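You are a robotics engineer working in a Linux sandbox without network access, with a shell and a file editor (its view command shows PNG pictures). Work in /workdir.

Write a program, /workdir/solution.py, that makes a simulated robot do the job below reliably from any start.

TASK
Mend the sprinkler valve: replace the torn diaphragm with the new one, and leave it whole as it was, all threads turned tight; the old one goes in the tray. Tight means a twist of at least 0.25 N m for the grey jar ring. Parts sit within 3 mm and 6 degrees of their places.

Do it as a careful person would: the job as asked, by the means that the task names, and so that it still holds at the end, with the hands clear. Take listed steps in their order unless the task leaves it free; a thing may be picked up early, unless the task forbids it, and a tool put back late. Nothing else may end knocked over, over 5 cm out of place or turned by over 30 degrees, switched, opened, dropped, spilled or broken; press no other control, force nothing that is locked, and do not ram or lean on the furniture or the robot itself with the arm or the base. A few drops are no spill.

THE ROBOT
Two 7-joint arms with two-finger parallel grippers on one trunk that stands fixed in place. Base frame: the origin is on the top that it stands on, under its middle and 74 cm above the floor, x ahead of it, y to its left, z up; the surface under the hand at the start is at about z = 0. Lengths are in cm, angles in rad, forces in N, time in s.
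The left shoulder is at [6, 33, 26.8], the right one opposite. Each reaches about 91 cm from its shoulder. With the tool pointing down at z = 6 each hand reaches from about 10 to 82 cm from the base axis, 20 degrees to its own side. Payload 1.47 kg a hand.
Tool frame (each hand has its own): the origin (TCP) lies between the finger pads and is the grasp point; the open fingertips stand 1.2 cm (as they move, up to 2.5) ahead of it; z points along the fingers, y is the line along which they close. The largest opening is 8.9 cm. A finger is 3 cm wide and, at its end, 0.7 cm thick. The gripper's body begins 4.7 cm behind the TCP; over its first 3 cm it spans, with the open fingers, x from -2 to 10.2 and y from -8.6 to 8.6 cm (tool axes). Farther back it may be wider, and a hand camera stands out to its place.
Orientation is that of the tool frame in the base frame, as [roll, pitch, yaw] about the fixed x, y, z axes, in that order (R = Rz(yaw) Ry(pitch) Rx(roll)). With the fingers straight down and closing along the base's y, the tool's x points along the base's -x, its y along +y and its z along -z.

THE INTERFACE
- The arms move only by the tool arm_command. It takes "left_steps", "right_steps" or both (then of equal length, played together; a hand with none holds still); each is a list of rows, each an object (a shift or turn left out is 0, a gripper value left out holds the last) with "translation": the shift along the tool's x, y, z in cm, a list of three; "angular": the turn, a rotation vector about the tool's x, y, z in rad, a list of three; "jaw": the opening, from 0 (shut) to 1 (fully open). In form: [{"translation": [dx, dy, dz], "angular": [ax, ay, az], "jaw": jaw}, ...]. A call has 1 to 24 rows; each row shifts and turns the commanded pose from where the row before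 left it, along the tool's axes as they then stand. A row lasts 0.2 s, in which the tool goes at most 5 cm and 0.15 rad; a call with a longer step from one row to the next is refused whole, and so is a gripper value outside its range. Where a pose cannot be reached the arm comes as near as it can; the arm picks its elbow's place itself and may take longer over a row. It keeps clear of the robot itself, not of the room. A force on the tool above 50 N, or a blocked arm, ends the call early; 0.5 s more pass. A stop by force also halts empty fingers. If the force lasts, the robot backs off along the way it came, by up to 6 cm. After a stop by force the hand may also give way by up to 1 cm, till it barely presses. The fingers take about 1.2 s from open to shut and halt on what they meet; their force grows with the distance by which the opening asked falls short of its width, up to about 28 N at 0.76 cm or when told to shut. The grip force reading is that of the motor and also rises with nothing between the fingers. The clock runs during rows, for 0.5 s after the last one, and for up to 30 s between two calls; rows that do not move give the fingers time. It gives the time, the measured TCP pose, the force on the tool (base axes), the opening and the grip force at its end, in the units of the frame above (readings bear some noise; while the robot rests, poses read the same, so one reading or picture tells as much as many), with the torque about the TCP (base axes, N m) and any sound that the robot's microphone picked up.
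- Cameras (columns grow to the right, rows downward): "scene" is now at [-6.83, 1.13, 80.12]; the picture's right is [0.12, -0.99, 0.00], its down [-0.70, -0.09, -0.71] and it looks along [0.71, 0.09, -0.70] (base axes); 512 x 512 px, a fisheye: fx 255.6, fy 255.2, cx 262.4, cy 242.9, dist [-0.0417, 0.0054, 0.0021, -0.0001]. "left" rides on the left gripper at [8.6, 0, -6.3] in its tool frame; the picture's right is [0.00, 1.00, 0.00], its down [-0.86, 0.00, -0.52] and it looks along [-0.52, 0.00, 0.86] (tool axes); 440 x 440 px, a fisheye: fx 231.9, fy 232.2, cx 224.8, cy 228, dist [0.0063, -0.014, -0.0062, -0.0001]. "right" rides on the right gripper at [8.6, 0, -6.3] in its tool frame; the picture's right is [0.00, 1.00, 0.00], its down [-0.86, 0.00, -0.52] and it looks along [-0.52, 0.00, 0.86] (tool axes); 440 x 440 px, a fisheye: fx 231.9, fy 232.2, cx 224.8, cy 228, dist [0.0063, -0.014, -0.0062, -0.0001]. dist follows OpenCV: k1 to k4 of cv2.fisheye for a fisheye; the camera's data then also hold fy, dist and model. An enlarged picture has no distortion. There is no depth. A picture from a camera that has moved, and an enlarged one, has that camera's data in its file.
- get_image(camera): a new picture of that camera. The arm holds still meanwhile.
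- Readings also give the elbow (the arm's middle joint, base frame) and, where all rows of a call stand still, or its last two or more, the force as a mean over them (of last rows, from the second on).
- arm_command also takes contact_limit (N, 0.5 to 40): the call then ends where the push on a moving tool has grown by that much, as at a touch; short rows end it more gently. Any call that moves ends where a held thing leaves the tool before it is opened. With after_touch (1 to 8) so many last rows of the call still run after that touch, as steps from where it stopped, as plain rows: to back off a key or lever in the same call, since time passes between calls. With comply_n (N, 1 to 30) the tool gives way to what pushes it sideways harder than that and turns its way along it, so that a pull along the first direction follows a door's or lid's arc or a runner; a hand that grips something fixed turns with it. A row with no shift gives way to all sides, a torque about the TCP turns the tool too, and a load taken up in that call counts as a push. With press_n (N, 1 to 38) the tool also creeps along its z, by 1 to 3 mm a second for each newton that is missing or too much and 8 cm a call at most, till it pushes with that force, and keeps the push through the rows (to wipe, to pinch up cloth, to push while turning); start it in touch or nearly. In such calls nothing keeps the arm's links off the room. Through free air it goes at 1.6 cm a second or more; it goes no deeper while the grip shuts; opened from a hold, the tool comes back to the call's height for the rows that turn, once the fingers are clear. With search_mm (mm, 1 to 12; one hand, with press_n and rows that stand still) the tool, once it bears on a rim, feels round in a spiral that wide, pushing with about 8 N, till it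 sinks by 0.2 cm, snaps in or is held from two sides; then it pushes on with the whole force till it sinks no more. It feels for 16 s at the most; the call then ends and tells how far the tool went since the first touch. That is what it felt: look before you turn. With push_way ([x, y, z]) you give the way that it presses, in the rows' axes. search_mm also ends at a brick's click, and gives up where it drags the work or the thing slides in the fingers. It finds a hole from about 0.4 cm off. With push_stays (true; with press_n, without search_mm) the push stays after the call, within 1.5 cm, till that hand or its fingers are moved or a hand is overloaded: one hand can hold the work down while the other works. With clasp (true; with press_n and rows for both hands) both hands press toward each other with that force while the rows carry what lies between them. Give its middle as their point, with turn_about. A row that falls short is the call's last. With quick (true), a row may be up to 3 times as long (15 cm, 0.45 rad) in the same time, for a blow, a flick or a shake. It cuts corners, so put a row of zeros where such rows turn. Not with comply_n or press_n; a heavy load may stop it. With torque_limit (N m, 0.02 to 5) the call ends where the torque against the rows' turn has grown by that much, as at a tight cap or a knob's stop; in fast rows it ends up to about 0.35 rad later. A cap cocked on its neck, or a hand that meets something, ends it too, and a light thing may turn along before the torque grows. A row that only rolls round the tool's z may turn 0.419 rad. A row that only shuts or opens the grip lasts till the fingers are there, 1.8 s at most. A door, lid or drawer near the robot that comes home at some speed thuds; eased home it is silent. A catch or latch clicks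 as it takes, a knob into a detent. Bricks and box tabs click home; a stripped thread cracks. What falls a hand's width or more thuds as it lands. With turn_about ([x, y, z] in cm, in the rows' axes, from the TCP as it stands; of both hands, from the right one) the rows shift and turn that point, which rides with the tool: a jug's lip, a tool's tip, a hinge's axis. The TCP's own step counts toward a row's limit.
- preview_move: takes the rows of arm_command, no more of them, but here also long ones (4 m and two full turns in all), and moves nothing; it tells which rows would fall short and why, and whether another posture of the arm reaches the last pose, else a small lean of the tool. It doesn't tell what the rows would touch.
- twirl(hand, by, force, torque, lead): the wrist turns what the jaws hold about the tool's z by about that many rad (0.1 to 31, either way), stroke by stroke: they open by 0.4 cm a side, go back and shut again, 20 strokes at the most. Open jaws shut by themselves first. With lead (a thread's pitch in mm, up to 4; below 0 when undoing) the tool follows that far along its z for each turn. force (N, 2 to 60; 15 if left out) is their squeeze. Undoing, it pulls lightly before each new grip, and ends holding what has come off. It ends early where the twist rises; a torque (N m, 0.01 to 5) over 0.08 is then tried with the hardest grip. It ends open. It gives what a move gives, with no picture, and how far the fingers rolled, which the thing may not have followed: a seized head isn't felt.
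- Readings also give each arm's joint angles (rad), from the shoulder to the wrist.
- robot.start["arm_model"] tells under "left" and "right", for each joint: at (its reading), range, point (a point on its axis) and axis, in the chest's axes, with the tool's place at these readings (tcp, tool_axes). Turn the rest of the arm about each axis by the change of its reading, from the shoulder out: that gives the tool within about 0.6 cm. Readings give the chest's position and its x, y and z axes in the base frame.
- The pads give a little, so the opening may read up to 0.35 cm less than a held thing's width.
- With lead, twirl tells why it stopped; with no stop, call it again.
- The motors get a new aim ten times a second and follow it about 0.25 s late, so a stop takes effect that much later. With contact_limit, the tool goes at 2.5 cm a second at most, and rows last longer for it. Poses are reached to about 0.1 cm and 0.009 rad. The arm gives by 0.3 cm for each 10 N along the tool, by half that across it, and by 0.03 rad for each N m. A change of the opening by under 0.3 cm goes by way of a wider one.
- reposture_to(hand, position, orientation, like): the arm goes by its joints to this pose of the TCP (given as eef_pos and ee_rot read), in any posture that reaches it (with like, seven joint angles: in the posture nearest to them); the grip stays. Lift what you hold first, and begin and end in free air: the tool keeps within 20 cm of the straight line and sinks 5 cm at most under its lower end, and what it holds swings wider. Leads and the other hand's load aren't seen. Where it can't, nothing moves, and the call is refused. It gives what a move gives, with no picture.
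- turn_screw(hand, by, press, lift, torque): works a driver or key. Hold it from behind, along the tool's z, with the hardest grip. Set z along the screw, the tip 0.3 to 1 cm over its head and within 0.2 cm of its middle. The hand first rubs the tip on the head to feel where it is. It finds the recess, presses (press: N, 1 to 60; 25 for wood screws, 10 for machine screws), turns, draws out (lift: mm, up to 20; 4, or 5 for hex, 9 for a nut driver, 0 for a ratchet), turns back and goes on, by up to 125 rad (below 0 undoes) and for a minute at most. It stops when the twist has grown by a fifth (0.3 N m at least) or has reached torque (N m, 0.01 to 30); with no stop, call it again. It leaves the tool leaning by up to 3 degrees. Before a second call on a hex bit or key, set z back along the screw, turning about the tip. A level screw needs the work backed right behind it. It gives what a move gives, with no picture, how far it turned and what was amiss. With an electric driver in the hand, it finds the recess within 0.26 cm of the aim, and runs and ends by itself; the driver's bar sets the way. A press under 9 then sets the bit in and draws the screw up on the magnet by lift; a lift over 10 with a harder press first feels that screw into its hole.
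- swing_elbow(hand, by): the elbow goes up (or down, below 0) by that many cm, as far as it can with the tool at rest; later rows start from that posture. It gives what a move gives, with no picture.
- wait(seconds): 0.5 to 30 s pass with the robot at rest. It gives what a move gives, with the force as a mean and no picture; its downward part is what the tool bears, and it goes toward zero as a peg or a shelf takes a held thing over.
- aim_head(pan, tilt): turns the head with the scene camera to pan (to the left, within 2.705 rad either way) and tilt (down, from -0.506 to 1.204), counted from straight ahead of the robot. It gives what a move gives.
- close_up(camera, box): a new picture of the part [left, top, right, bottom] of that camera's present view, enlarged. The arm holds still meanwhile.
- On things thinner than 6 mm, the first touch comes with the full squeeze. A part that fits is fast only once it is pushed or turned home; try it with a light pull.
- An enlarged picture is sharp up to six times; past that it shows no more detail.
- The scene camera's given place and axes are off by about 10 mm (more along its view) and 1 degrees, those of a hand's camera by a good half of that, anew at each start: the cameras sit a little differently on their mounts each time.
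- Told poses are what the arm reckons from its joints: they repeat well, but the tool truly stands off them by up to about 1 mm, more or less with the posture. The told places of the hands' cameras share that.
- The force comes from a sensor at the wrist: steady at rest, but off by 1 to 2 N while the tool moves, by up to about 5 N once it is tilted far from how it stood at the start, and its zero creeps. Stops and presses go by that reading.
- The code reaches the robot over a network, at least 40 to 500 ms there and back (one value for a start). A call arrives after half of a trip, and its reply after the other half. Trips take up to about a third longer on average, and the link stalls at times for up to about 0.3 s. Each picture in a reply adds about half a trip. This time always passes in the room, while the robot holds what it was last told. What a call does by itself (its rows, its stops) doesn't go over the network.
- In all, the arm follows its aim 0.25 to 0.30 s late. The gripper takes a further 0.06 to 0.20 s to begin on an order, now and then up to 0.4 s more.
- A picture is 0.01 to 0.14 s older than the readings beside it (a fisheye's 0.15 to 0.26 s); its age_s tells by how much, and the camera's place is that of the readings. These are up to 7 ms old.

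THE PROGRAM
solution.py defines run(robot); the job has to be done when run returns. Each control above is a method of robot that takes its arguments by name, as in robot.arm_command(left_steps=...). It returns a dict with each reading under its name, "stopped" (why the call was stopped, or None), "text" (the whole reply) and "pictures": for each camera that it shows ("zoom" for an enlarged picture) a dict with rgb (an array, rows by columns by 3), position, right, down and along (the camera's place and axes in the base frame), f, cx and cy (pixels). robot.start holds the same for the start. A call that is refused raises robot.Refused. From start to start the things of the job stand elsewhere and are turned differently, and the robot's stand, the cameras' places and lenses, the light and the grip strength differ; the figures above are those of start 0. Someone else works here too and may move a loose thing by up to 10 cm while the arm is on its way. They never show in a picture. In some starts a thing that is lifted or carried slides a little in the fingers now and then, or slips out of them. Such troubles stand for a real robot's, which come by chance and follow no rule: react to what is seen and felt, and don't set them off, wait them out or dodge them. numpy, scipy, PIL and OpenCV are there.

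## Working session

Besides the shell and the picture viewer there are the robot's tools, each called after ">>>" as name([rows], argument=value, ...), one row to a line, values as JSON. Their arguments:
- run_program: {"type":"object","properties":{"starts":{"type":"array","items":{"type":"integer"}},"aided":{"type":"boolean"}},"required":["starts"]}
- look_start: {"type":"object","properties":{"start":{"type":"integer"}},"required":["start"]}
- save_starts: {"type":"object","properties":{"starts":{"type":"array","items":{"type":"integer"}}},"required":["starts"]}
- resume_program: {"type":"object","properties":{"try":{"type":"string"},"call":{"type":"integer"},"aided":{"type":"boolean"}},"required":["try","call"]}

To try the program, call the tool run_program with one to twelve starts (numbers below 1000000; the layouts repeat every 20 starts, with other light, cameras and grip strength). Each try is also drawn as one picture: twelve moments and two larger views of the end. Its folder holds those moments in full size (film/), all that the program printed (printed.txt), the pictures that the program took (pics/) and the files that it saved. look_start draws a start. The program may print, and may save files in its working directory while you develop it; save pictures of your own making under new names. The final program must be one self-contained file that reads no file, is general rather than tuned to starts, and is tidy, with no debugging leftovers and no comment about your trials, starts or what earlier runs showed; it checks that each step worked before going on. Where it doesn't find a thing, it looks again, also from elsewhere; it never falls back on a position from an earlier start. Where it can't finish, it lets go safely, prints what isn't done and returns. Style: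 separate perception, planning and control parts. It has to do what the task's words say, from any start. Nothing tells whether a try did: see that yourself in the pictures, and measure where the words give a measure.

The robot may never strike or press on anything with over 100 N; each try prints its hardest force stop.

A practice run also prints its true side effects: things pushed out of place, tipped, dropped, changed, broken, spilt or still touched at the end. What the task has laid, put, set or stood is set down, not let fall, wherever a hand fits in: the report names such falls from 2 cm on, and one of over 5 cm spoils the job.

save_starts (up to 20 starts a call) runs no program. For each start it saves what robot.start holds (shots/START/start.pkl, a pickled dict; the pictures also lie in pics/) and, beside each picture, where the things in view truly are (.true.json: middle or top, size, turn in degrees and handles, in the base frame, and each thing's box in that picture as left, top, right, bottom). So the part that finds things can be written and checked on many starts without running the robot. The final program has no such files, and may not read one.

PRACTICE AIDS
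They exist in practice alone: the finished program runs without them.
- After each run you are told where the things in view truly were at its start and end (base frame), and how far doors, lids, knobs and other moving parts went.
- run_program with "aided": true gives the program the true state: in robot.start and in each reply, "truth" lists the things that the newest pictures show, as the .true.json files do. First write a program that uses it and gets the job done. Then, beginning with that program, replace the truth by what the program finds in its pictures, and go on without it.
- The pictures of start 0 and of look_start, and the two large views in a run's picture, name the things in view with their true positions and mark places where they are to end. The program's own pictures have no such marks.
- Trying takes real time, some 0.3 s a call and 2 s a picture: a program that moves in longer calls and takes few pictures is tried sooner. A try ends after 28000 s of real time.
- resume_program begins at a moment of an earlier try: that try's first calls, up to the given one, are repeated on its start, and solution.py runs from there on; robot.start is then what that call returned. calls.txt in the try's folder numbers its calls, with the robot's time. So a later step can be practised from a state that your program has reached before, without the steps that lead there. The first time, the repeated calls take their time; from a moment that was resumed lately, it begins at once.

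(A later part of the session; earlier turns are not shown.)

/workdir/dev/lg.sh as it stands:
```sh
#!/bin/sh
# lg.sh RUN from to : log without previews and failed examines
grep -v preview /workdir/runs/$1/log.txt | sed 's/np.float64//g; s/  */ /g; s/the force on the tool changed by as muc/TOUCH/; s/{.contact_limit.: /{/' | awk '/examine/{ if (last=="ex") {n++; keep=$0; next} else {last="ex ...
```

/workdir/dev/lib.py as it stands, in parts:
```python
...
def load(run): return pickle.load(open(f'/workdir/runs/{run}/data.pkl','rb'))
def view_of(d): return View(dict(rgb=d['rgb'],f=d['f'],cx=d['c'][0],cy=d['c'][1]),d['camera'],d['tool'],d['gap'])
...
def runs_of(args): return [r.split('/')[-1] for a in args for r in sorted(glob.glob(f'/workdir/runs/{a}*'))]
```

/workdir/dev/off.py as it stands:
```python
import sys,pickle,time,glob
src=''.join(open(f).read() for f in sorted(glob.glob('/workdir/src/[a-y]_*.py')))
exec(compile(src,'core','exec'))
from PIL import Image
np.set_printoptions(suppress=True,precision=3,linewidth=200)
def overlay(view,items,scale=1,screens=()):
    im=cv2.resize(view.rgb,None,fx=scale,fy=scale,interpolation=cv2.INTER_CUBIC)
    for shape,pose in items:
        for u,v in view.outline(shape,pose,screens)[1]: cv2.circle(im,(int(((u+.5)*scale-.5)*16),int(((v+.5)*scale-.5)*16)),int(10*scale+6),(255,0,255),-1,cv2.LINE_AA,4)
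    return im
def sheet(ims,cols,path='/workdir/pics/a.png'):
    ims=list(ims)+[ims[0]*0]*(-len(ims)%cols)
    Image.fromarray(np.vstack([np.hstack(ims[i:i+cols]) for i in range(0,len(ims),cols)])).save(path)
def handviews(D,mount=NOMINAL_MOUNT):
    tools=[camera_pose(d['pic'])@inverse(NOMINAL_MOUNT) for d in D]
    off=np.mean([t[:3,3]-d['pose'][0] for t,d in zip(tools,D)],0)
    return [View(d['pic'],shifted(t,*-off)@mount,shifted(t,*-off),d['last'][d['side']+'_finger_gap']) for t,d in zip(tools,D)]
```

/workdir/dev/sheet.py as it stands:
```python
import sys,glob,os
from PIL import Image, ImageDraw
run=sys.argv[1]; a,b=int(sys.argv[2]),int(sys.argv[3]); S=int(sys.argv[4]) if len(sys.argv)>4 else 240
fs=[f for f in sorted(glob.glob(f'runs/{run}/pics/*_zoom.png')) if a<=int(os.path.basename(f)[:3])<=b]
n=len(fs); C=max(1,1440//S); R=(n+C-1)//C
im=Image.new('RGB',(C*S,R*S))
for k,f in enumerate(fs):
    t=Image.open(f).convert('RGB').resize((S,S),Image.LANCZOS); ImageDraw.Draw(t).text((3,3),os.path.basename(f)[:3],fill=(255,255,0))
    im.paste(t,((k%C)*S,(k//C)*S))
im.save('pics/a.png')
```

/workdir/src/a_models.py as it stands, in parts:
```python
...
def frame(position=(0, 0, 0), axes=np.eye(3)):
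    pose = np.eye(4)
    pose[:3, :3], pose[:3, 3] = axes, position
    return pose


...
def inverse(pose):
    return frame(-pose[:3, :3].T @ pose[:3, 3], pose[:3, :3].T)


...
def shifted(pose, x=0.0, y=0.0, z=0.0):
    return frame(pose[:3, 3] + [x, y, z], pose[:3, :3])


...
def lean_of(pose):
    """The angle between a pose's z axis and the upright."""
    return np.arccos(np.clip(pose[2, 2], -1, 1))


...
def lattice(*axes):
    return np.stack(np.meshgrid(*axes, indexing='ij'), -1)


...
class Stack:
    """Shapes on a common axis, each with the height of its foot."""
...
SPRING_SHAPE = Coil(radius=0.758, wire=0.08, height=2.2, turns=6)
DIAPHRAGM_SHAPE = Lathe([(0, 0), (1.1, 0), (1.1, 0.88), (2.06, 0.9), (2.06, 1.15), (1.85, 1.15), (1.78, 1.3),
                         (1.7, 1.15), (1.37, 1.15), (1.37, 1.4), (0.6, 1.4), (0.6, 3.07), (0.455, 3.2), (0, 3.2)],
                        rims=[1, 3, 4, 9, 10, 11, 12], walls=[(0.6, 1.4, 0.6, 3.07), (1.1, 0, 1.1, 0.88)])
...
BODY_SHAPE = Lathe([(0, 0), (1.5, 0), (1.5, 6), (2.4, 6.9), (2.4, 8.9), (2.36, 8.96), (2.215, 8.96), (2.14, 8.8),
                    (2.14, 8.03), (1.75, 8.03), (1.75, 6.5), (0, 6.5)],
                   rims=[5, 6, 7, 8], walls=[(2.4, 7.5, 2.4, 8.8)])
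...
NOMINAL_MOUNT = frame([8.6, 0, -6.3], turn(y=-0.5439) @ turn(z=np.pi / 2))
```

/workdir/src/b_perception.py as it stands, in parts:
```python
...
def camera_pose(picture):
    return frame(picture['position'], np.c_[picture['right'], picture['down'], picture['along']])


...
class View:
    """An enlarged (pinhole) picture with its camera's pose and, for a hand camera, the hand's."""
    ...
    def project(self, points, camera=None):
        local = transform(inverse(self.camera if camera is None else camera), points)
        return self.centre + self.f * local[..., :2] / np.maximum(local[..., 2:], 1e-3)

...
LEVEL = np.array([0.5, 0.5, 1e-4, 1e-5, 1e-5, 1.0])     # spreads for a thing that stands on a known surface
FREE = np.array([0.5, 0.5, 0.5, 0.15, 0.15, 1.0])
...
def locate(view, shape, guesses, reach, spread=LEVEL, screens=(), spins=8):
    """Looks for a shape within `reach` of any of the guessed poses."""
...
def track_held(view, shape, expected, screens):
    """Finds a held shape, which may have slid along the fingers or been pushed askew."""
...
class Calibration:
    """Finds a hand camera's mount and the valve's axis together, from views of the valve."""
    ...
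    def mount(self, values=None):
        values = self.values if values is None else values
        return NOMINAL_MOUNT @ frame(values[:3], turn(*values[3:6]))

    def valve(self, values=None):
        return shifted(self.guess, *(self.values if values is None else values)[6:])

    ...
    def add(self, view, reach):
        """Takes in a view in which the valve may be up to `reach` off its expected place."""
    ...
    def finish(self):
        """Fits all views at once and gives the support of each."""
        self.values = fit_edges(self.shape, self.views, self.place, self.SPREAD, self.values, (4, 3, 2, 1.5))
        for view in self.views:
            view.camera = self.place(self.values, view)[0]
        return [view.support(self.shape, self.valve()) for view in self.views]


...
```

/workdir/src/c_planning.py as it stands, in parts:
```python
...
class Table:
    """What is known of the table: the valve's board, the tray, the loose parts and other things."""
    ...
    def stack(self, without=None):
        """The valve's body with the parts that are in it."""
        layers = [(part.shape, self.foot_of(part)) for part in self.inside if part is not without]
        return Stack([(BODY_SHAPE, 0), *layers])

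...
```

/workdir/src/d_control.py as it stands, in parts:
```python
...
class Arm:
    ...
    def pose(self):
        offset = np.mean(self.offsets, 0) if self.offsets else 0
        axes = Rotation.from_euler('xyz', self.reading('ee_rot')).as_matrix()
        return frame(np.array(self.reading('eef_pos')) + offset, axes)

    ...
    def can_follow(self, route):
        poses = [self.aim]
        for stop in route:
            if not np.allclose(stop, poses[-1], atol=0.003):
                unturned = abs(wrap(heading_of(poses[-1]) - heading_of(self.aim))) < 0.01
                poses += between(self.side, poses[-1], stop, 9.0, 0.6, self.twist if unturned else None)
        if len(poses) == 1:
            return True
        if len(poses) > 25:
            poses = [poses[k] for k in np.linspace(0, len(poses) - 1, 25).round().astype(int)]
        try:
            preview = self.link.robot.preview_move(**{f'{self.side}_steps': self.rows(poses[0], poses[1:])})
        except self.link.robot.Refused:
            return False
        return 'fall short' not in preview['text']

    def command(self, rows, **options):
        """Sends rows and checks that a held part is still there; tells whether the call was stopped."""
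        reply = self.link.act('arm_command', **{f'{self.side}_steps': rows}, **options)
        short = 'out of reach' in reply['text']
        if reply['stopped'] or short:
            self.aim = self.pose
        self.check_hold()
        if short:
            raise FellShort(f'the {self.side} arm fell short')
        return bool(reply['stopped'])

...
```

```bash
cd /workdir && python dev/sheet.py 035_start118 180 215 360; ls runs/035_start118/film; grep preview runs/035_start118/log.txt | head -20
```

```text
00_0s.png
01_47s.png
02_82s.png
03_134s.png
04_215s.png
05_295s.png
06_456s.png
07_595s.png
08_733s.png
09_904s.png
10_1056s.png
11_1285s.png
  #211 preview left hand would fall short: row 6 (row 6: the arm would meet the other arm; short by 4.5 cm and 0.0 rad; no clear posture reaches 
  #212 preview left hand would fall short: row 7 (row 7: the arm would meet the other arm; short by 4.5 cm and 0.0 rad; no clear posture reaches 
  #213 preview left hand would fall short: row 6 (row 6: the arm would meet the other arm; short by 4.5 cm and 0.0 rad; no clear posture reaches 
  #214 preview left hand would fall short: row 7 (row 7: the arm would meet the other arm; short by 4.5 cm and 0.0 rad; no clear posture reaches 
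  #215 preview left hand would fall short: row 7 (row 7: the arm would meet the other arm; short by 4.5 cm and 0.0 rad; no clear posture reaches 
  #311 preview left hand would fall short: row 6 (row 6: the arm would meet the other arm; short by 3.8 cm and 0.0 rad; no clear posture reaches 
  #312 preview left hand would fall short: row 7 (row 7: the arm would meet the other arm; short by 3.8 cm and 0.0 rad; no clear posture reaches 
  #313 preview left hand would fall short: row 6 (row 6: the arm would meet the other arm; short by 3.9 cm and 0.0 rad; no clear posture reaches 
  #314 preview left hand would fall short: row 7 (row 7: the arm would meet the other arm; short by 3.9 cm and 0.0 rad; no clear posture reaches 
  #315 preview left hand would fall short: row 7 (row 7: the arm would meet the other arm; short by 3.8 cm and 0.0 rad; no clear posture reaches 
  #419 preview left hand would fall short: row 6 (row 6: the arm would meet the other arm; short by 4.7 cm and 0.0 rad; no clear posture reaches 
  #420 preview left hand would fall short: row 7 (row 7: the arm would meet the other arm; short by 4.7 cm and 0.0 rad; no clear posture reaches 
  #421 preview left hand would fall short: row 6 (row 6: the arm would meet the other arm; short by 4.7 cm and 0.0 rad; no clear posture reaches 
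  #422 preview left hand would fall short: row 7 (row 7: the arm would meet the other arm; short by 4.7 cm and 0.0 rad; no clear posture reaches 
  #686 preview right hand would fall short: row 1, 2, 3 (row 1: the arm is stretched; short by 2.8 cm and 0.0 rad; another posture of the arm rea
  #788 preview right hand would fall short: row 1, 2, 3 (row 1: the arm is stretched; short by 3.1 cm and 0.0 rad; another posture of the arm rea
```

View /workdir/pics/a.png

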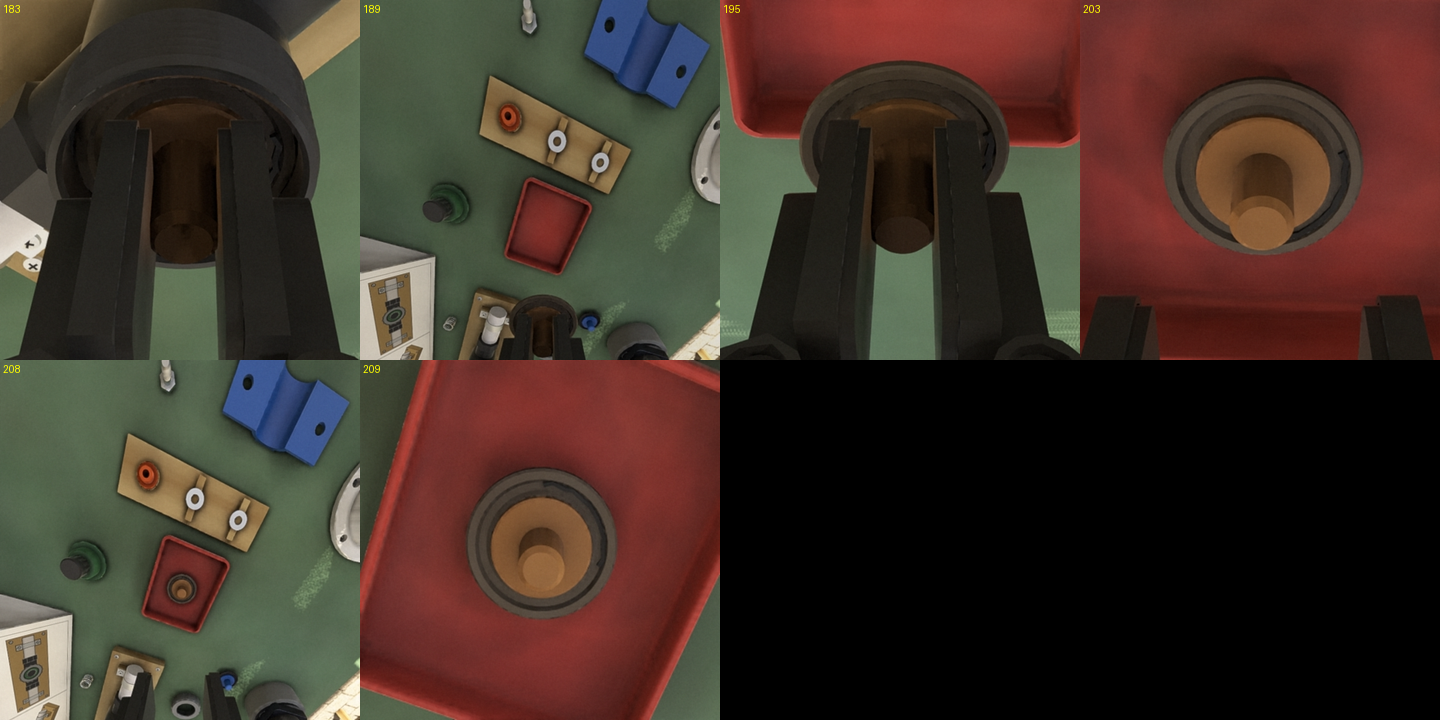

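```bash
cd /workdir && python dev/sheet.py 035_start118 212 246 480
```

```text
(no output)
```

View /workdir/pics/a.png

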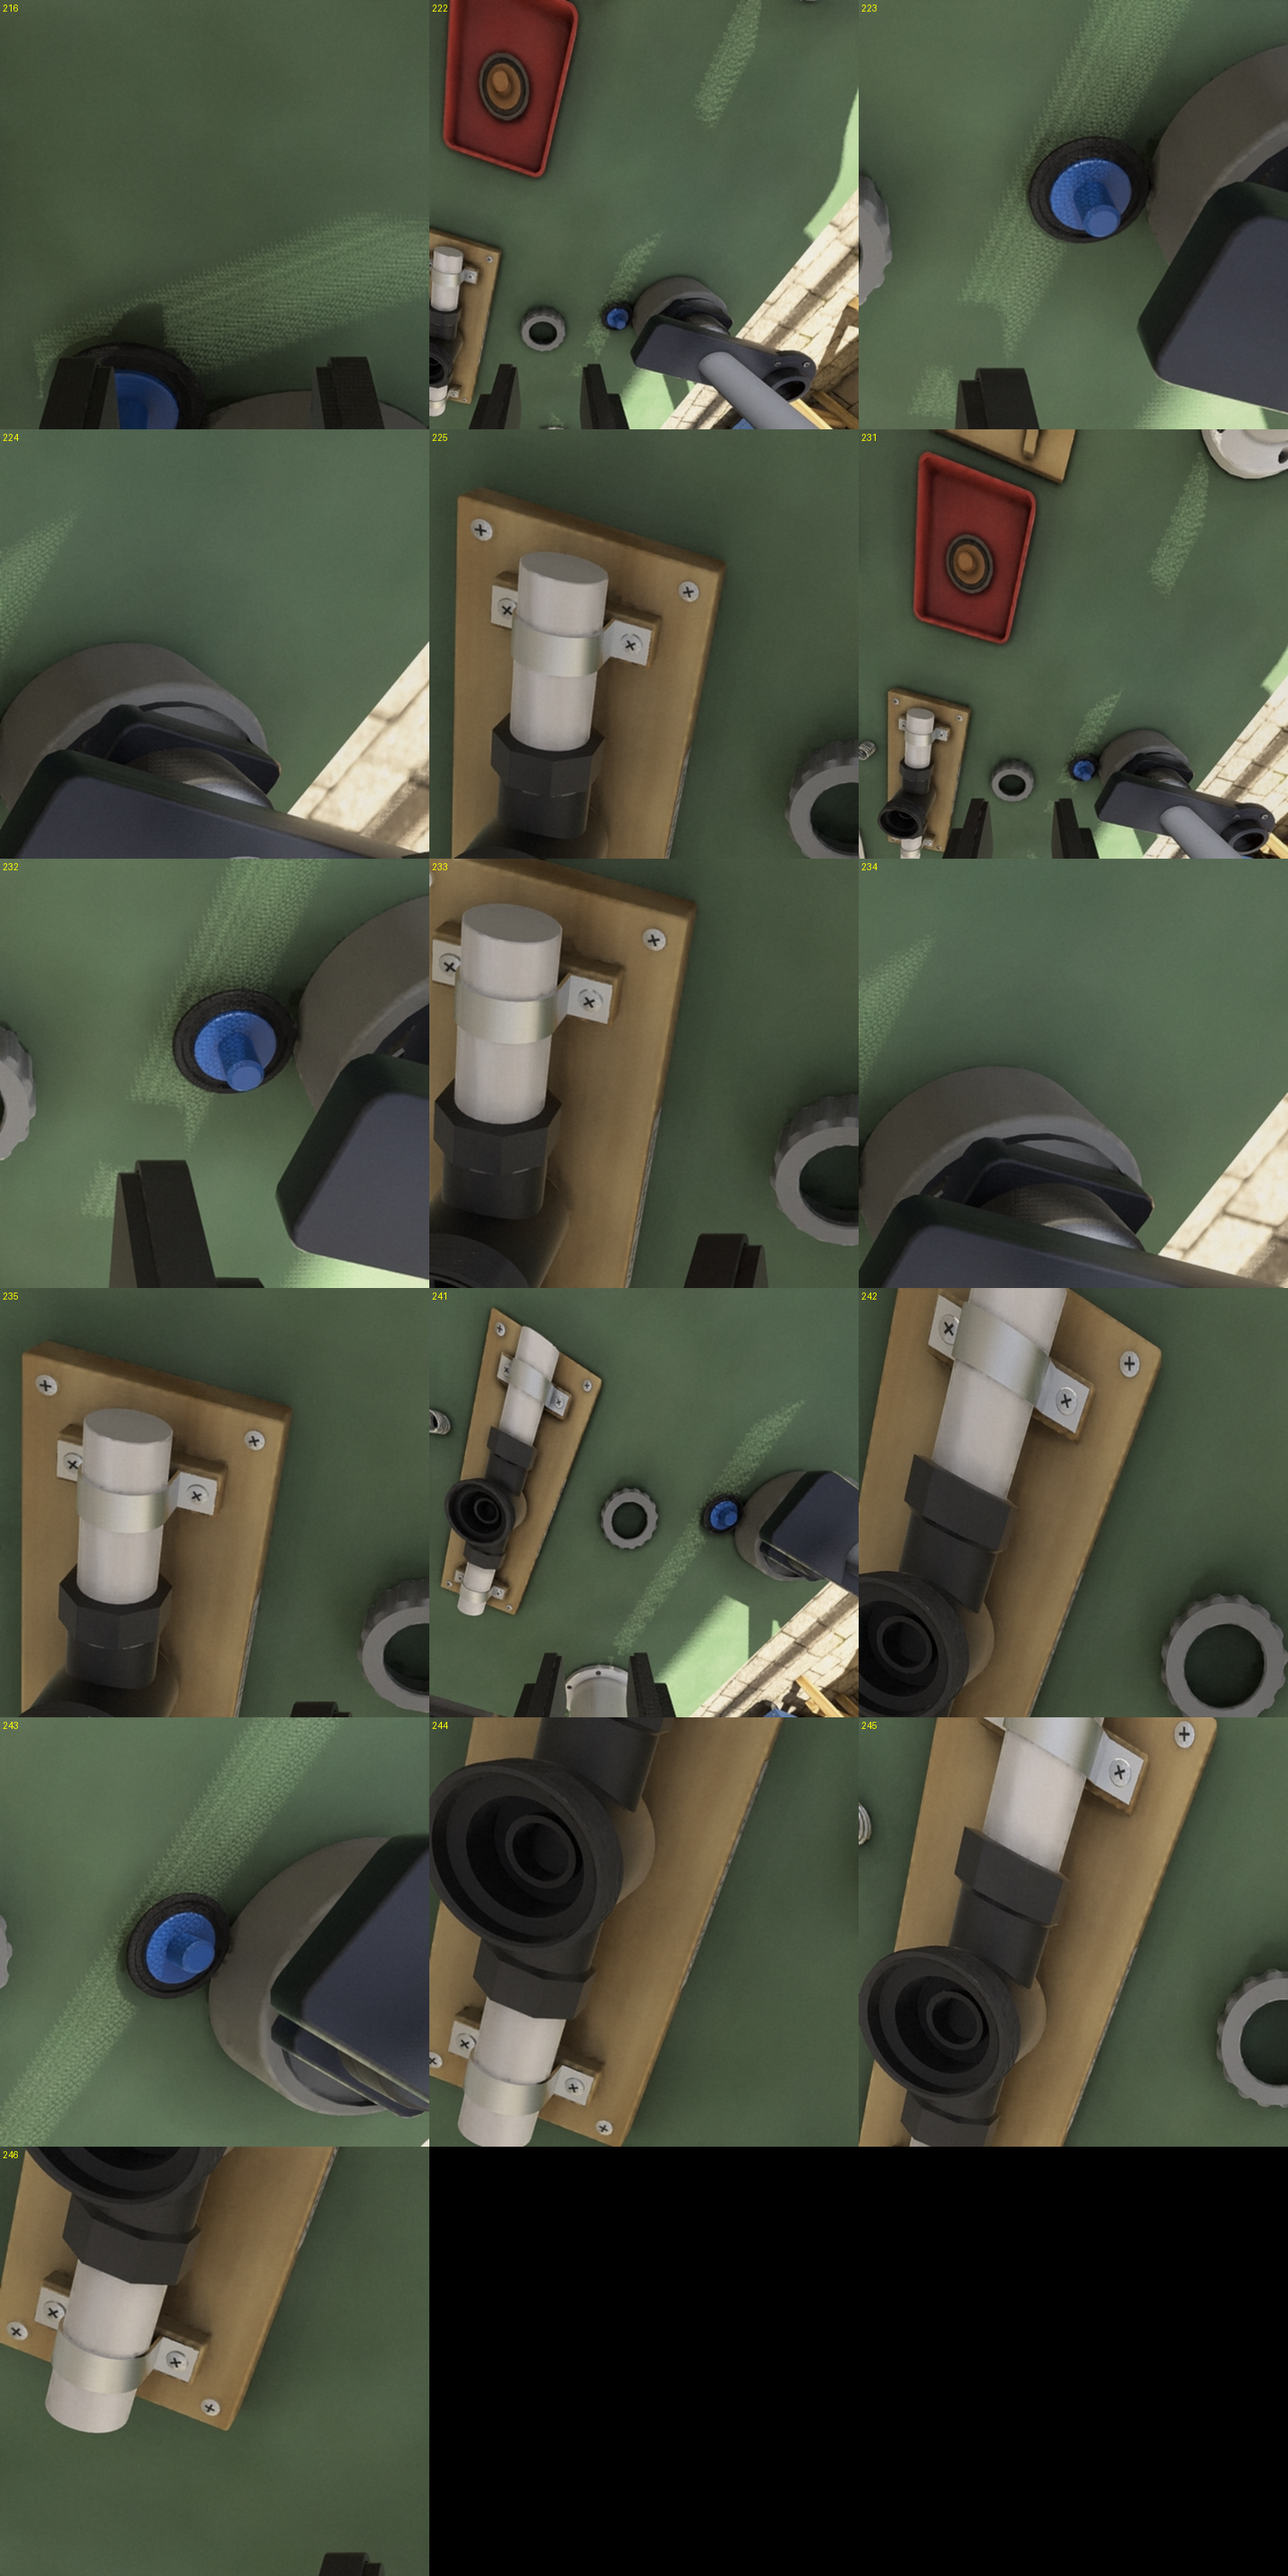

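```bash
cd /workdir && cat dev/lib.py dev/sub.py; python - <<'E'
import pickle,numpy as np
np.set_printoptions(suppress=True,precision=2)
D=pickle.load(open('runs/035_start118/data.pkl','rb'))
for i,d in enumerate(D):
    if d['part']=='wide' and d['spot'][0,3]<20: print(i,d['n'],d['spot'][:2,3],d['camera'][:3,3],d['rgb'].shape,d['f'])
E
```

```text
exec(open('/workdir/dev/off.py').read())
from multiprocessing import Pool
def load(run): return pickle.load(open(f'/workdir/runs/{run}/data.pkl','rb'))
def view_of(d): return View(dict(rgb=d['rgb'],f=d['f'],cx=d['c'][0],cy=d['c'][1]),d['camera'],d['tool'],d['gap'])
PARTS={p.name:p for p in (RING,BONNET,SPRING,TORN,NEW)}
def scr(d): return [(Stack([(BODY_SHAPE,0)]+[(PARTS[n].shape,PARTS[n].seat) for n in d['inside'] if n!=d['part']]),d['valve'])]
def truth(d):
    t=[t for t in d['truth'] or [] if d['part'].split()[0] in t['name'] and d['part'].split()[-1] in t['name']]
    return t[0] if t else None
def runs_of(args): return [r.split('/')[-1] for a in args for r in sorted(glob.glob(f'/workdir/runs/{a}*'))]
def sub(path,pairs):
    path='/workdir/src/'+path; s=open(path).read()
    for a,b in pairs:
        assert s.count(a)==1,(path,a,s.count(a))
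        s=s.replace(a,b)
    open(path,'w').write(s)
def span(path,start,end,new):
    path='/workdir/src/'+path; s=open(path).read()
    assert s.count(start)==1,(start,s.count(start)); i=s.index(start); j=len(s) if end is None else s.index(end,i+1)
    open(path,'w').write(s[:i]+new+s[j:])
13 187 [11.09 -2.5 ] [ 19.28 -10.43  29.94] (440, 440, 3) 258.3
17 195 [14.   -5.02] [ 19.06 -12.97  29.89] (440, 440, 3) 257.2
22 204 [14.   10.98] [20.48  3.53 29.89] (440, 440, 3) 263.1
29 221 [ 14.   -23.02] [ 25.2  -24.21  29.98] (440, 440, 3) 287.0
53 284 [11.09 -2.5 ] [ 19.27 -10.39  29.71] (440, 440, 3) 255.0
57 292 [14.   -5.02] [ 19.16 -12.96  29.94] (440, 440, 3) 259.7
63 302 [14.   10.98] [20.44  3.54 29.97] (440, 440, 3) 263.7
72 321 [ 14.   -23.02] [ 25.41 -24.14  29.91] (440, 440, 3) 288.1
97 388 [11.09 -2.5 ] [ 19.28 -10.33  29.87] (440, 440, 3) 258.5
101 396 [14.   -5.02] [ 19.11 -12.97  29.9 ] (440, 440, 3) 255.2
106 405 [14.   10.98] [20.45  3.54 29.89] (440, 440, 3) 264.4
116 428 [ 14.   -23.02] [ 25.19 -24.35  29.9 ] (440, 440, 3) 288.1
139 516 [11.09 -2.5 ] [20.1   6.78 31.84] (440, 440, 3) 305.9
145 526 [14.   -4.91] [20.31  4.34 31.99] (440, 440, 3) 301.7
151 540 [14.   11.09] [19.15 20.7  31.88] (440, 440, 3) 295.2
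159 555 [ 14.   -22.91] [ 17.59 -13.04  31.84] (440, 440, 3) 289.0
180 610 [11.09 -2.5 ] [20.09  6.95 32.01] (440, 440, 3) 307.0
186 620 [14.   -4.91] [20.46  4.21 31.88] (440, 440, 3) 300.4
191 629 [14.   11.09] [19.16 20.77 31.9 ] (440, 440, 3) 295.8
199 644 [ 14.   -22.91] [ 17.72 -13.05  31.99] (440, 440, 3) 292.0
219 696 [11.09 -2.5 ] [20.04  6.81 32.03] (440, 440, 3) 301.5
226 707 [14.   -4.91] [20.42  4.37 31.89] (440, 440, 3) 302.7
231 716 [14.   11.09] [19.29 20.72 31.92] (440, 440, 3) 297.5
239 731 [ 14.   -22.91] [ 17.66 -12.94  32.17] (440, 440, 3) 293.1
```

```bash
cd /workdir && cat > dev/mast.py <<'E'
exec(open('/workdir/dev/lib.py').read())
D=load('035_start118')
ims=[]
def box(x0,x1,y,z0,z1):
    c=lattice([x0,x1],[-y,y],[z0,z1]).reshape(-1,3)
    return [(c[i],c[j]) for i in range(8) for j in range(i) if bin(i^j).count('1')==1]
def circ(x,r,z):
    a=np.linspace(0,2*np.pi,40); p=np.c_[x+r*np.cos(a),r*np.sin(a),0*a+z]
    return list(zip(p,p[1:]))
lines=eval(sys.argv[1]) if len(sys.argv)>1 else []
for i in (13,22,29,139,151,159):
    d=D[i]; v=view_of(d); c=v.project(np.array([2,0,6.]))
    K=2.4; M=np.array([[K,0,240-K*c[0]],[0,K,240-K*c[1]]])
    im=cv2.warpAffine(d['rgb'],M,(480,480),flags=cv2.INTER_CUBIC)
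    im=(255*(im/255.)**0.7).astype(np.uint8)
    for a,b in lines:
        p=v.project(np.array([a,b]))@M[:,:2].T+M[:,2]
        cv2.line(im,tuple(np.round(p[0]).astype(int)),tuple(np.round(p[1]).astype(int)),(255,255,0),1)
    ims.append(im)
cv2.imwrite('/workdir/pics/a.png',np.vstack([np.hstack(ims[:3]),np.hstack(ims[3:])])[...,::-1])
E
python dev/mast.py "circ(0,5,0)+box(-4,7.4,2.5,11,11)"
```

```text
(no output)
```

View /workdir/pics/a.png

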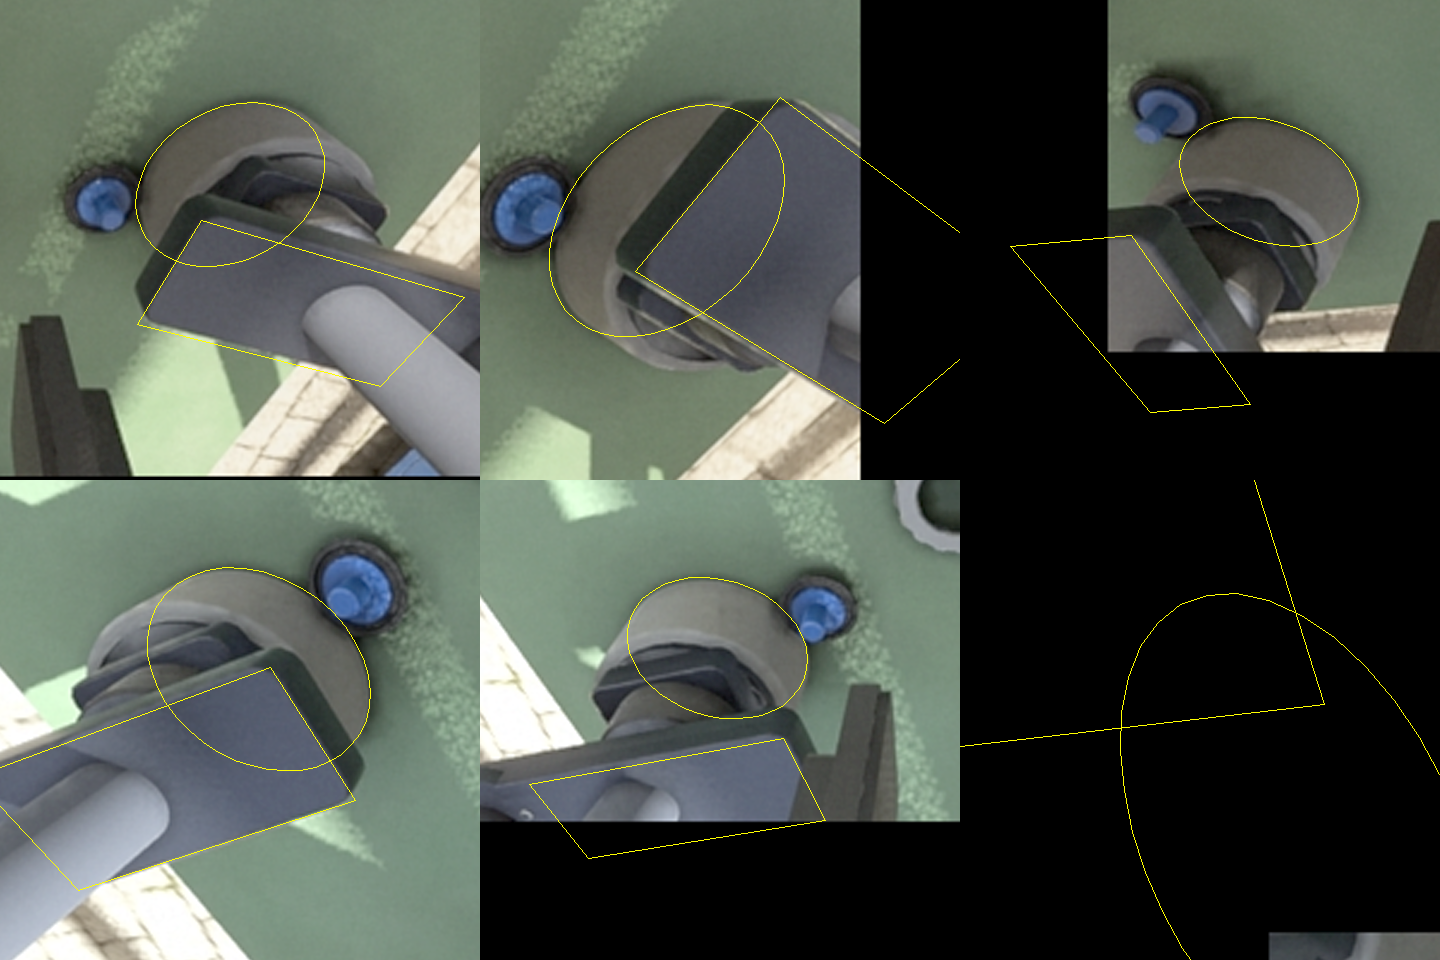

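```bash
cd /workdir && cat dev/off.py; cat runs/034_start120/pics/268_zoom.json; sed -n 200,330p runs/034_start120/calls.txt | awk '{printf "%s:%s:%s ", $1,$2,$4}' | sed 's/arm_command/ac/g; s/preview_move/pv/g' | cut -c1-2500
```

```text
import sys,pickle,time,glob
src=''.join(open(f).read() for f in sorted(glob.glob('/workdir/src/[a-y]_*.py')))
exec(compile(src,'core','exec'))
from PIL import Image
np.set_printoptions(suppress=True,precision=3,linewidth=200)
def overlay(view,items,scale=1,screens=()):
    im=cv2.resize(view.rgb,None,fx=scale,fy=scale,interpolation=cv2.INTER_CUBIC)
    for shape,pose in items:
        for u,v in view.outline(shape,pose,screens)[1]: cv2.circle(im,(int(((u+.5)*scale-.5)*16),int(((v+.5)*scale-.5)*16)),int(10*scale+6),(255,0,255),-1,cv2.LINE_AA,4)
    return im
def sheet(ims,cols,path='/workdir/pics/a.png'):
    ims=list(ims)+[ims[0]*0]*(-len(ims)%cols)
    Image.fromarray(np.vstack([np.hstack(ims[i:i+cols]) for i in range(0,len(ims),cols)])).save(path)
def handviews(D,mount=NOMINAL_MOUNT):
    tools=[camera_pose(d['pic'])@inverse(NOMINAL_MOUNT) for d in D]
    off=np.mean([t[:3,3]-d['pose'][0] for t,d in zip(tools,D)],0)
    return [View(d['pic'],shifted(t,*-off)@mount,shifted(t,*-off),d['last'][d['side']+'_finger_gap']) for t,d in zip(tools,D)]
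{"position": [31.94, 6.69, 22.05], "right": [-0.7167, -0.6973, 0.0123], "down": [-0.6734, 0.6965, 0.2481], "along": [-0.1815, 0.1696, -0.9687], "f": 974.6, "cx": 216.5, "cy": 0.1, "age_s": 0.168}200:361.0:ac 201:364.0:ac 202:366.0:ac 203:367.1:ac 204:368.9:wait 205:369.3:close_up 206:371.1:ac 207:371.6:pv 208:375.6:ac 209:377.0:ac 210:378.7:wait 211:379.1:close_up 212:380.9:ac 213:385.0:ac 214:386.8:wait 215:387.2:close_up 216:389.3:ac 217:391.0:wait 218:391.4:close_up 219:393.6:ac 220:394.1:pv 221:396.4:ac 222:400.5:ac 223:401.7:ac 224:403.4:wait 225:403.9:close_up 226:406.4:ac 227:408.8:ac 228:410.5:wait 229:410.9:close_up 230:412.8:ac 231:414.5:wait 232:415.6:ac 233:417.4:wait 234:418.5:ac 235:420.2:wait 236:422.2:ac 237:425.2:ac 238:426.4:ac 239:427.6:ac 240:429.4:wait 241:429.9:close_up 242:431.9:ac 243:433.6:wait 244:434.8:ac 245:436.5:wait 246:437.6:ac 247:439.4:wait 248:440.6:ac 249:442.3:wait 250:443.4:ac 251:445.2:wait 252:448.7:ac 253:451.6:ac 254:452.8:ac 255:453.9:ac 256:455.7:wait 257:456.1:close_up 258:458.0:ac 259:459.8:wait 260:463.5:ac 261:477.5:ac 262:478.7:ac 263:479.9:ac 264:481.6:wait 265:482.0:close_up 266:484.0:ac 267:485.7:wait 268:489.0:ac 269:505.6:ac 270:506.7:ac 271:507.3:pv 272:509.1:ac 273:510.6:ac 274:512.5:ac 275:514.2:ac 276:516.7:ac 277:518.5:wait 278:519.0:close_up 279:521.6:ac 280:525.4:ac 281:527.0:ac 282:528.7:ac 283:530.1:ac 284:531.9:wait 285:532.3:close_up 286:534.0:ac 287:534.5:pv 288:537.0:ac 289:538.7:ac 290:543.3:ac 291:545.5:ac 292:547.2:wait 293:547.7:close_up 294:549.3:ac 295:553.5:ac 296:555.3:wait 297:555.7:close_up 298:557.9:ac 299:559.7:wait 300:560.2:close_up 301:562.4:ac 302:562.9:pv 303:565.0:ac 304:568.5:ac 305:569.7:ac 306:571.4:wait 307:571.9:close_up 308:573.9:ac 309:576.3:ac 310:578.1:wait 311:578.5:close_up 312:580.4:ac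 313:582.1:wait 314:584.0:ac 315:587.0:ac 316:588.2:ac 317:589.3:ac 318:591.1:wait 319:591.5:close_up 320:593.4:ac 321:595.1:wait 322:598.4:ac 323:601.4:ac 324:602.6:ac 325:603.9:ac 326:605.6:wait 327:606.0:close_up 328:607.9:ac 329:609.6:wait 330:610.8:ac 
```

```bash
cd /workdir && cat > dev/redo.py <<'E'
exec(open('/workdir/dev/lib.py').read())
import json
run='034_start120'
def pic(n):
    p=json.load(open(f'runs/{run}/pics/{n:03d}_zoom.json')); p['rgb']=np.array(Image.open(f'runs/{run}/pics/{n:03d}_zoom.png').convert('RGB')); return p
def view(n,mount,gap):
    p=pic(n); tool=camera_pose(p)@inverse(NOMINAL_MOUNT); return View(p,tool@mount,tool,gap)
t=Table(); cal=Calibration(t.stack(),frame([27.5,11,0]))
for n in (21,27,35,42,48):
    print(cal.add(view(n,cal.mount(),8.9),2.0 if cal.views else 4.5))
print(cal.finish(),cal.values); M=cal.mount(); V=cal.valve(); print('valve',V[:3,3])
body=[(Stack([(BODY_SHAPE,0)]),V)]
ims=[]
v=view(242,M,2.8); s=locate(v,DIAPHRAGM_SHAPE,[shifted(V,z=7.1)],0.5,FREE,body); print('dia free',s.pose[:3,3]-V[:3,3],s.pose[:3,2],s.support)
s=locate(v,DIAPHRAGM_SHAPE,[shifted(V,z=7.1)],0.5,LEVEL,body); print('dia level',s.pose[:3,3]-V[:3,3],s.support); dia=s.pose; print('tool x',v.tool[:3,0])
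ims.append(overlay(v,[(DIAPHRAGM_SHAPE,dia)]))
scr=[(Stack([(BODY_SHAPE,0),(DIAPHRAGM_SHAPE,7.1)]),V)]
for first,rest in ((256,(264,268,281,298,307)),(344,(352,356,364,373,383))):
    v=view(first,M,1.69); g=frame([*v.tool[:2,3],0]); s=locate(v,SPRING_SHAPE,[g],0.5,LEVEL); grip=inverse(v.tool)@s.pose; print(first,'grip',grip[:3,3],s.support)
    for n in rest:
        v=view(n,M,1.69); s=track_held(v,SPRING_SHAPE,v.tool@grip,scr)
        if s.support>0.47: grip=inverse(v.tool)@s.pose
        f=locate(v,SPRING_SHAPE,[s.pose],0.5,FREE,scr)
        print(n,'tool',v.tool[:3,3]-V[:3,3],'grip',grip[:3,3],'lean %.1f'%np.degrees(lean_of(s.pose)),'sup %.2f'%s.support,'| free',(inverse(v.tool)@f.pose)[:3,3],'lean %.1f'%np.degrees(lean_of(f.pose)),'%.2f'%f.support)
        ims.append(overlay(v,[(SPRING_SHAPE,s.pose)],screens=scr))
sheet(ims[:9],3)
E
python dev/redo.py
```

```text
True
True
True
True
True
[0.6473546723254633, 0.666253842361938, 0.6817008150125333, 0.6270638541143261, 0.7213772204991686] [-0.095  1.066  0.596  0.     0.001 -0.013 -0.109 -0.049]
valve [27.391 10.951  0.   ]
dia free [ 0.03  -0.023  7.121] [-0.002  0.005  1.   ] 0.8199035126454481
dia level [ 0.018 -0.005  7.1  ] 0.8156213155329072
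tool x [ 0.7   -0.714  0.008]
256 grip [-0.429 -0.017  3.038] 0.7212700794039816
264 tool [ 0.327  0.02  16.561] grip [-0.478 -0.015  3.093] lean 0.4 sup 0.78 | free [-0.479 -0.014  3.095] lean 0.4 0.77
268 tool [ 0.002  0.263 13.534] grip [-0.468 -0.01   3.071] lean 16.4 sup 0.77 | free [-0.457 -0.013  3.044] lean 16.4 0.74
281 tool [-0.022  0.156 13.543] grip [-0.691 -0.007  2.967] lean 4.6 sup 0.73 | free [-0.693 -0.007  2.969] lean 4.6 0.75
298 tool [-0.278  0.3   12.756] grip [-0.728 -0.019  2.879] lean 0.0 sup 0.60 | free [-0.779 -0.006  2.901] lean 0.0 0.72
307 tool [-0.152  0.221 13.129] grip [-0.808 -0.025  2.325] lean 8.5 sup 0.57 | free [-0.448 -0.036  2.073] lean 9.0 0.57
344 grip [-0.369 -0.021  3.015] 0.7812731415379467
352 tool [ 0.3    0.114 16.508] grip [-0.369 -0.022  3.033] lean 0.0 sup 0.76 | free [-0.367 -0.028  3.032] lean 0.0 0.81
356 tool [ 0.371 -0.393 13.845] grip [-0.369 -0.017  3.033] lean 0.0 sup 0.82 | free [-0.394 -0.018  3.053] lean 0.0 0.85
364 tool [ 0.456 -0.345 13.76 ] grip [-0.558 -0.021  2.795] lean 18.2 sup 0.51 | free [-0.586 -0.011  2.796] lean 19.0 0.45
373 tool [ 0.299 -0.25  13.741] grip [-0.558 -0.021  2.795] lean 18.1 sup 0.41 | free [-0.512 -0.046  2.568] lean 18.7 0.44
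383 tool [ 0.351 -0.272 13.743] grip [-0.687 -0.014  2.207] lean 30.4 sup 0.53 | free [-0.86  -0.027  2.351] lean 31.2 0.61
```

View /workdir/pics/a.png

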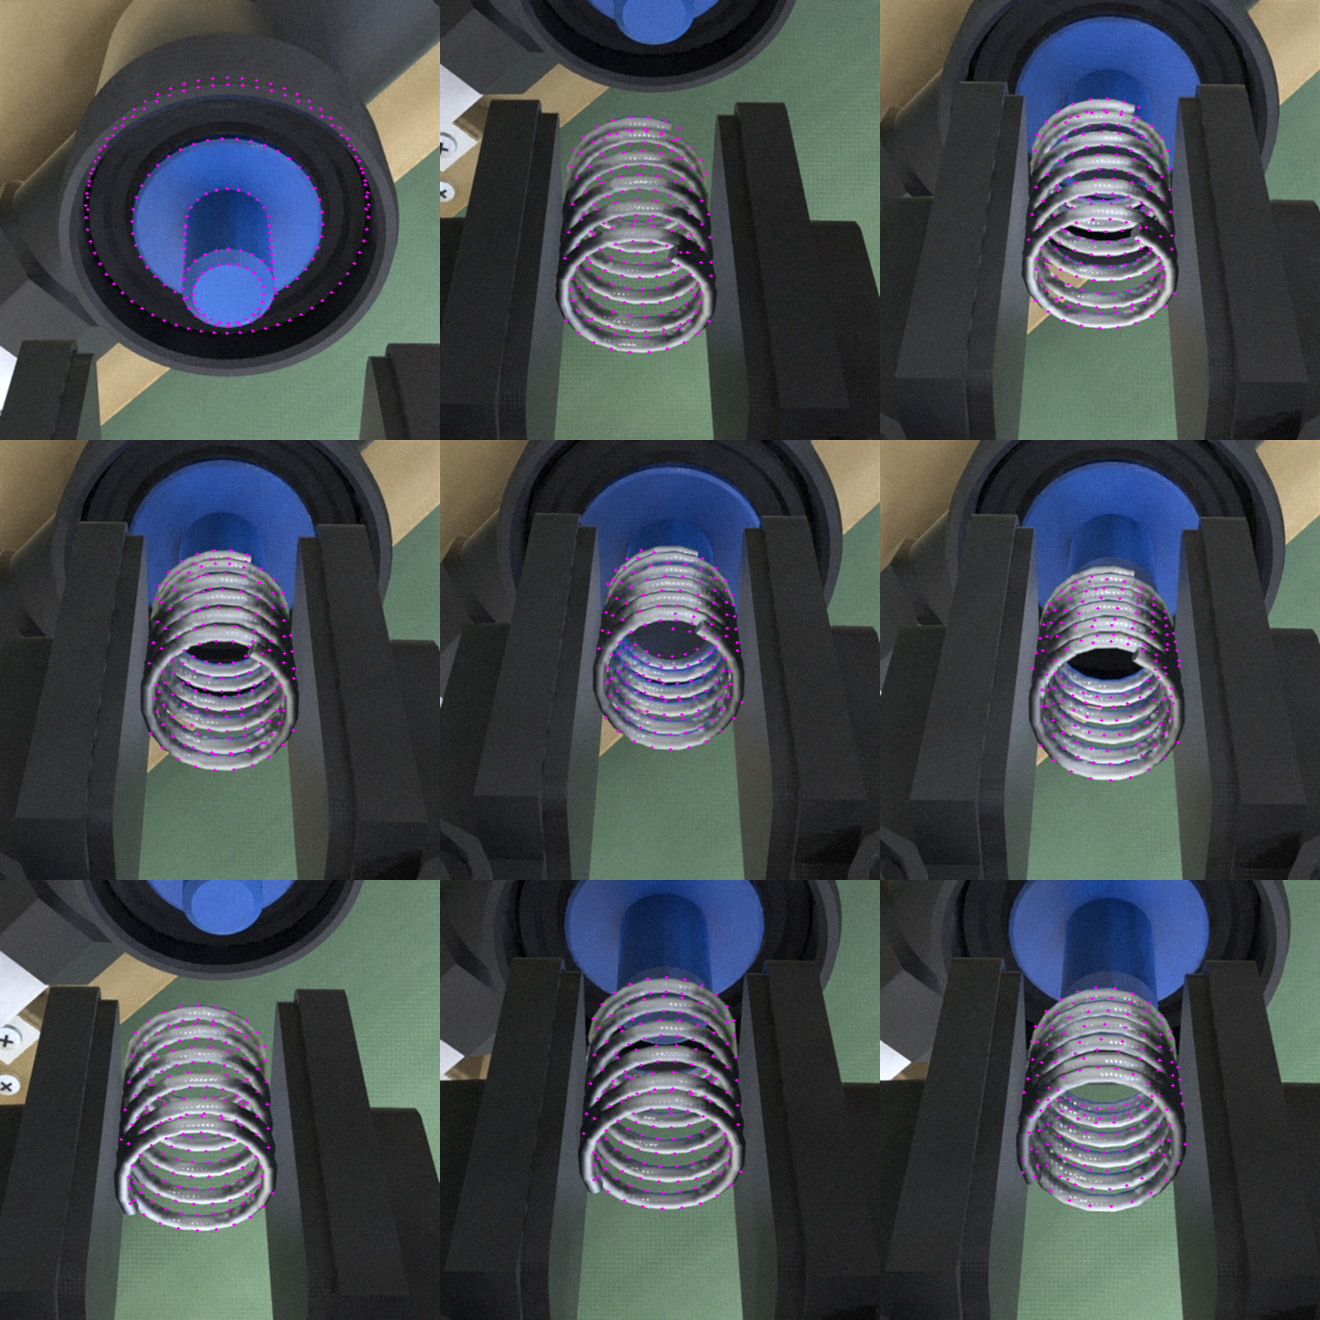

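```bash
cd /workdir && grep -n -A1 "calibrate" runs/035_start120/log.txt | head; sh dev/lg.sh 035_start120 1 200 150 | grep -n -i -A14 "pick_up spring"; python - <<'E'
exec(open('/workdir/dev/lib.py').read())
for run in runs_of(['033','035']):
    out=[]
    for d in load(run):
        if d['part']=='spring' and d.get('held') and 'examined' not in d:
            g=inverse(d['tool'])@d['pose']; out.append('%.2f/%.2f/%.0f'%(g[0,3],g[2,3],np.degrees(np.arccos(-g[2,2]))))
    print(run,*out)
E
```

```text
2:#12 t21.5 calibrate
3-    left [27.38 10.95  0.  ] [-0.07  1.07  0.53] offset [-0.02 -0.15 -0.15]
71:#209 t377.2 pick_up spring
72- #215 sight spring OK 0.67 [18.71 9.01 -0. ] d [ 0.01 0. -0. ] lean 0 TRUE [18.8, 9.1, 1.1] foot 0.0 tilt 0
73- #219 sight spring OK 0.73 [18.72 9.05 0. ] d [0. 0.04 0. ] lean 0 TRUE [18.8, 9.1, 1.1] foot 0.0 tilt 0
74-#219 t394.6 take spring [18.72 9.05 0. ] width 1.68 kind 0
75- #222 sight spring OK 0.69 [18.61 9.24 0. ] d [-0.1 0.2 0. ] lean 0 TRUE [18.7, 9.3, 1.1] foot 0.0 tilt 0
76- kind 0 gap 1.67 tilt -0.0 twist -1.5 elbow [5.6, 33.89, 56.59]
77-#223 t401.4 insert
78- #229 held spring askew 0.51 [27.6 11.24 13.86] d [-0.13 -0.21 -0.36] lean 1 TRUE [27.6, 11.4, 14.6] foot 13.5 tilt 0
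79- #233 held spring askew 0.72 [27.44 10.96 10.33] d [-0.16 -0.01 0.38] lean 1 TRUE [27.6, 11.0, 11.4] foot 10.3 tilt 1
80-#234 t419.1 line_up [27.38 10.95 8.5 ]
81- err [-0.04 0.02] z 10.78
82- #245 t436.4 left {2.5} [27.66, 10.96, 13.36] F [-0.5, 0.1, -0.1] gap 1.67 TOUCH
83- #246 t439.4 left {'press_n': 6, 'comply_n': 1} [27.65, 10.97, 11.68] F [-0.1, -0.2, 3.7] gap 1.67 
84-#246 t439.4 release
85- tilt -0.0 twist -0.1 elbow [0.29, 35.31, 55.89]
033_start40 -0.08/3.06/1 -0.05/3.00/1 -0.05/3.00/1
033_start41 0.03/3.14/nan -0.08/3.26/1 -0.08/3.25/1
033_start42 0.03/3.05/1 0.09/2.94/nan 0.09/2.93/nan
033_start43 -0.04/3.10/0 -0.01/3.03/nan -0.01/3.03/nan
033_start44 0.01/3.09/nan 0.02/3.11/1 0.02/3.09/0
033_start45 -0.00/3.17/nan -0.10/3.04/nan -0.10/3.05/nan
033_start46 -0.01/3.01/nan -0.02/3.03/1 -0.02/3.03/1
033_start47 -0.09/3.08/nan -0.10/3.00/1 -0.10/3.00/1
033_start48 0.01/3.03/0 -0.02/3.08/1 -0.03/3.08/1
033_start49 -0.15/3.11/1 -0.07/3.00/1 -0.07/3.00/nan
033_start50 -0.10/3.13/0 -0.03/2.62/nan -0.05/2.63/nan
033_start51 -0.16/3.07/1 -0.11/3.07/1 -0.11/3.07/1
035_start114 -0.01/3.11/nan -0.02/3.03/1 -0.02/3.04/1
035_start117 -0.04/3.11/nan -0.08/2.99/nan -0.08/3.00/nan
035_start118 -0.09/3.02/nan
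035_start120 -0.28/3.02/nan -0.21/2.70/2 -0.36/3.09/nan<stdin>:6: RuntimeWarning: invalid value encountered in arccos
```

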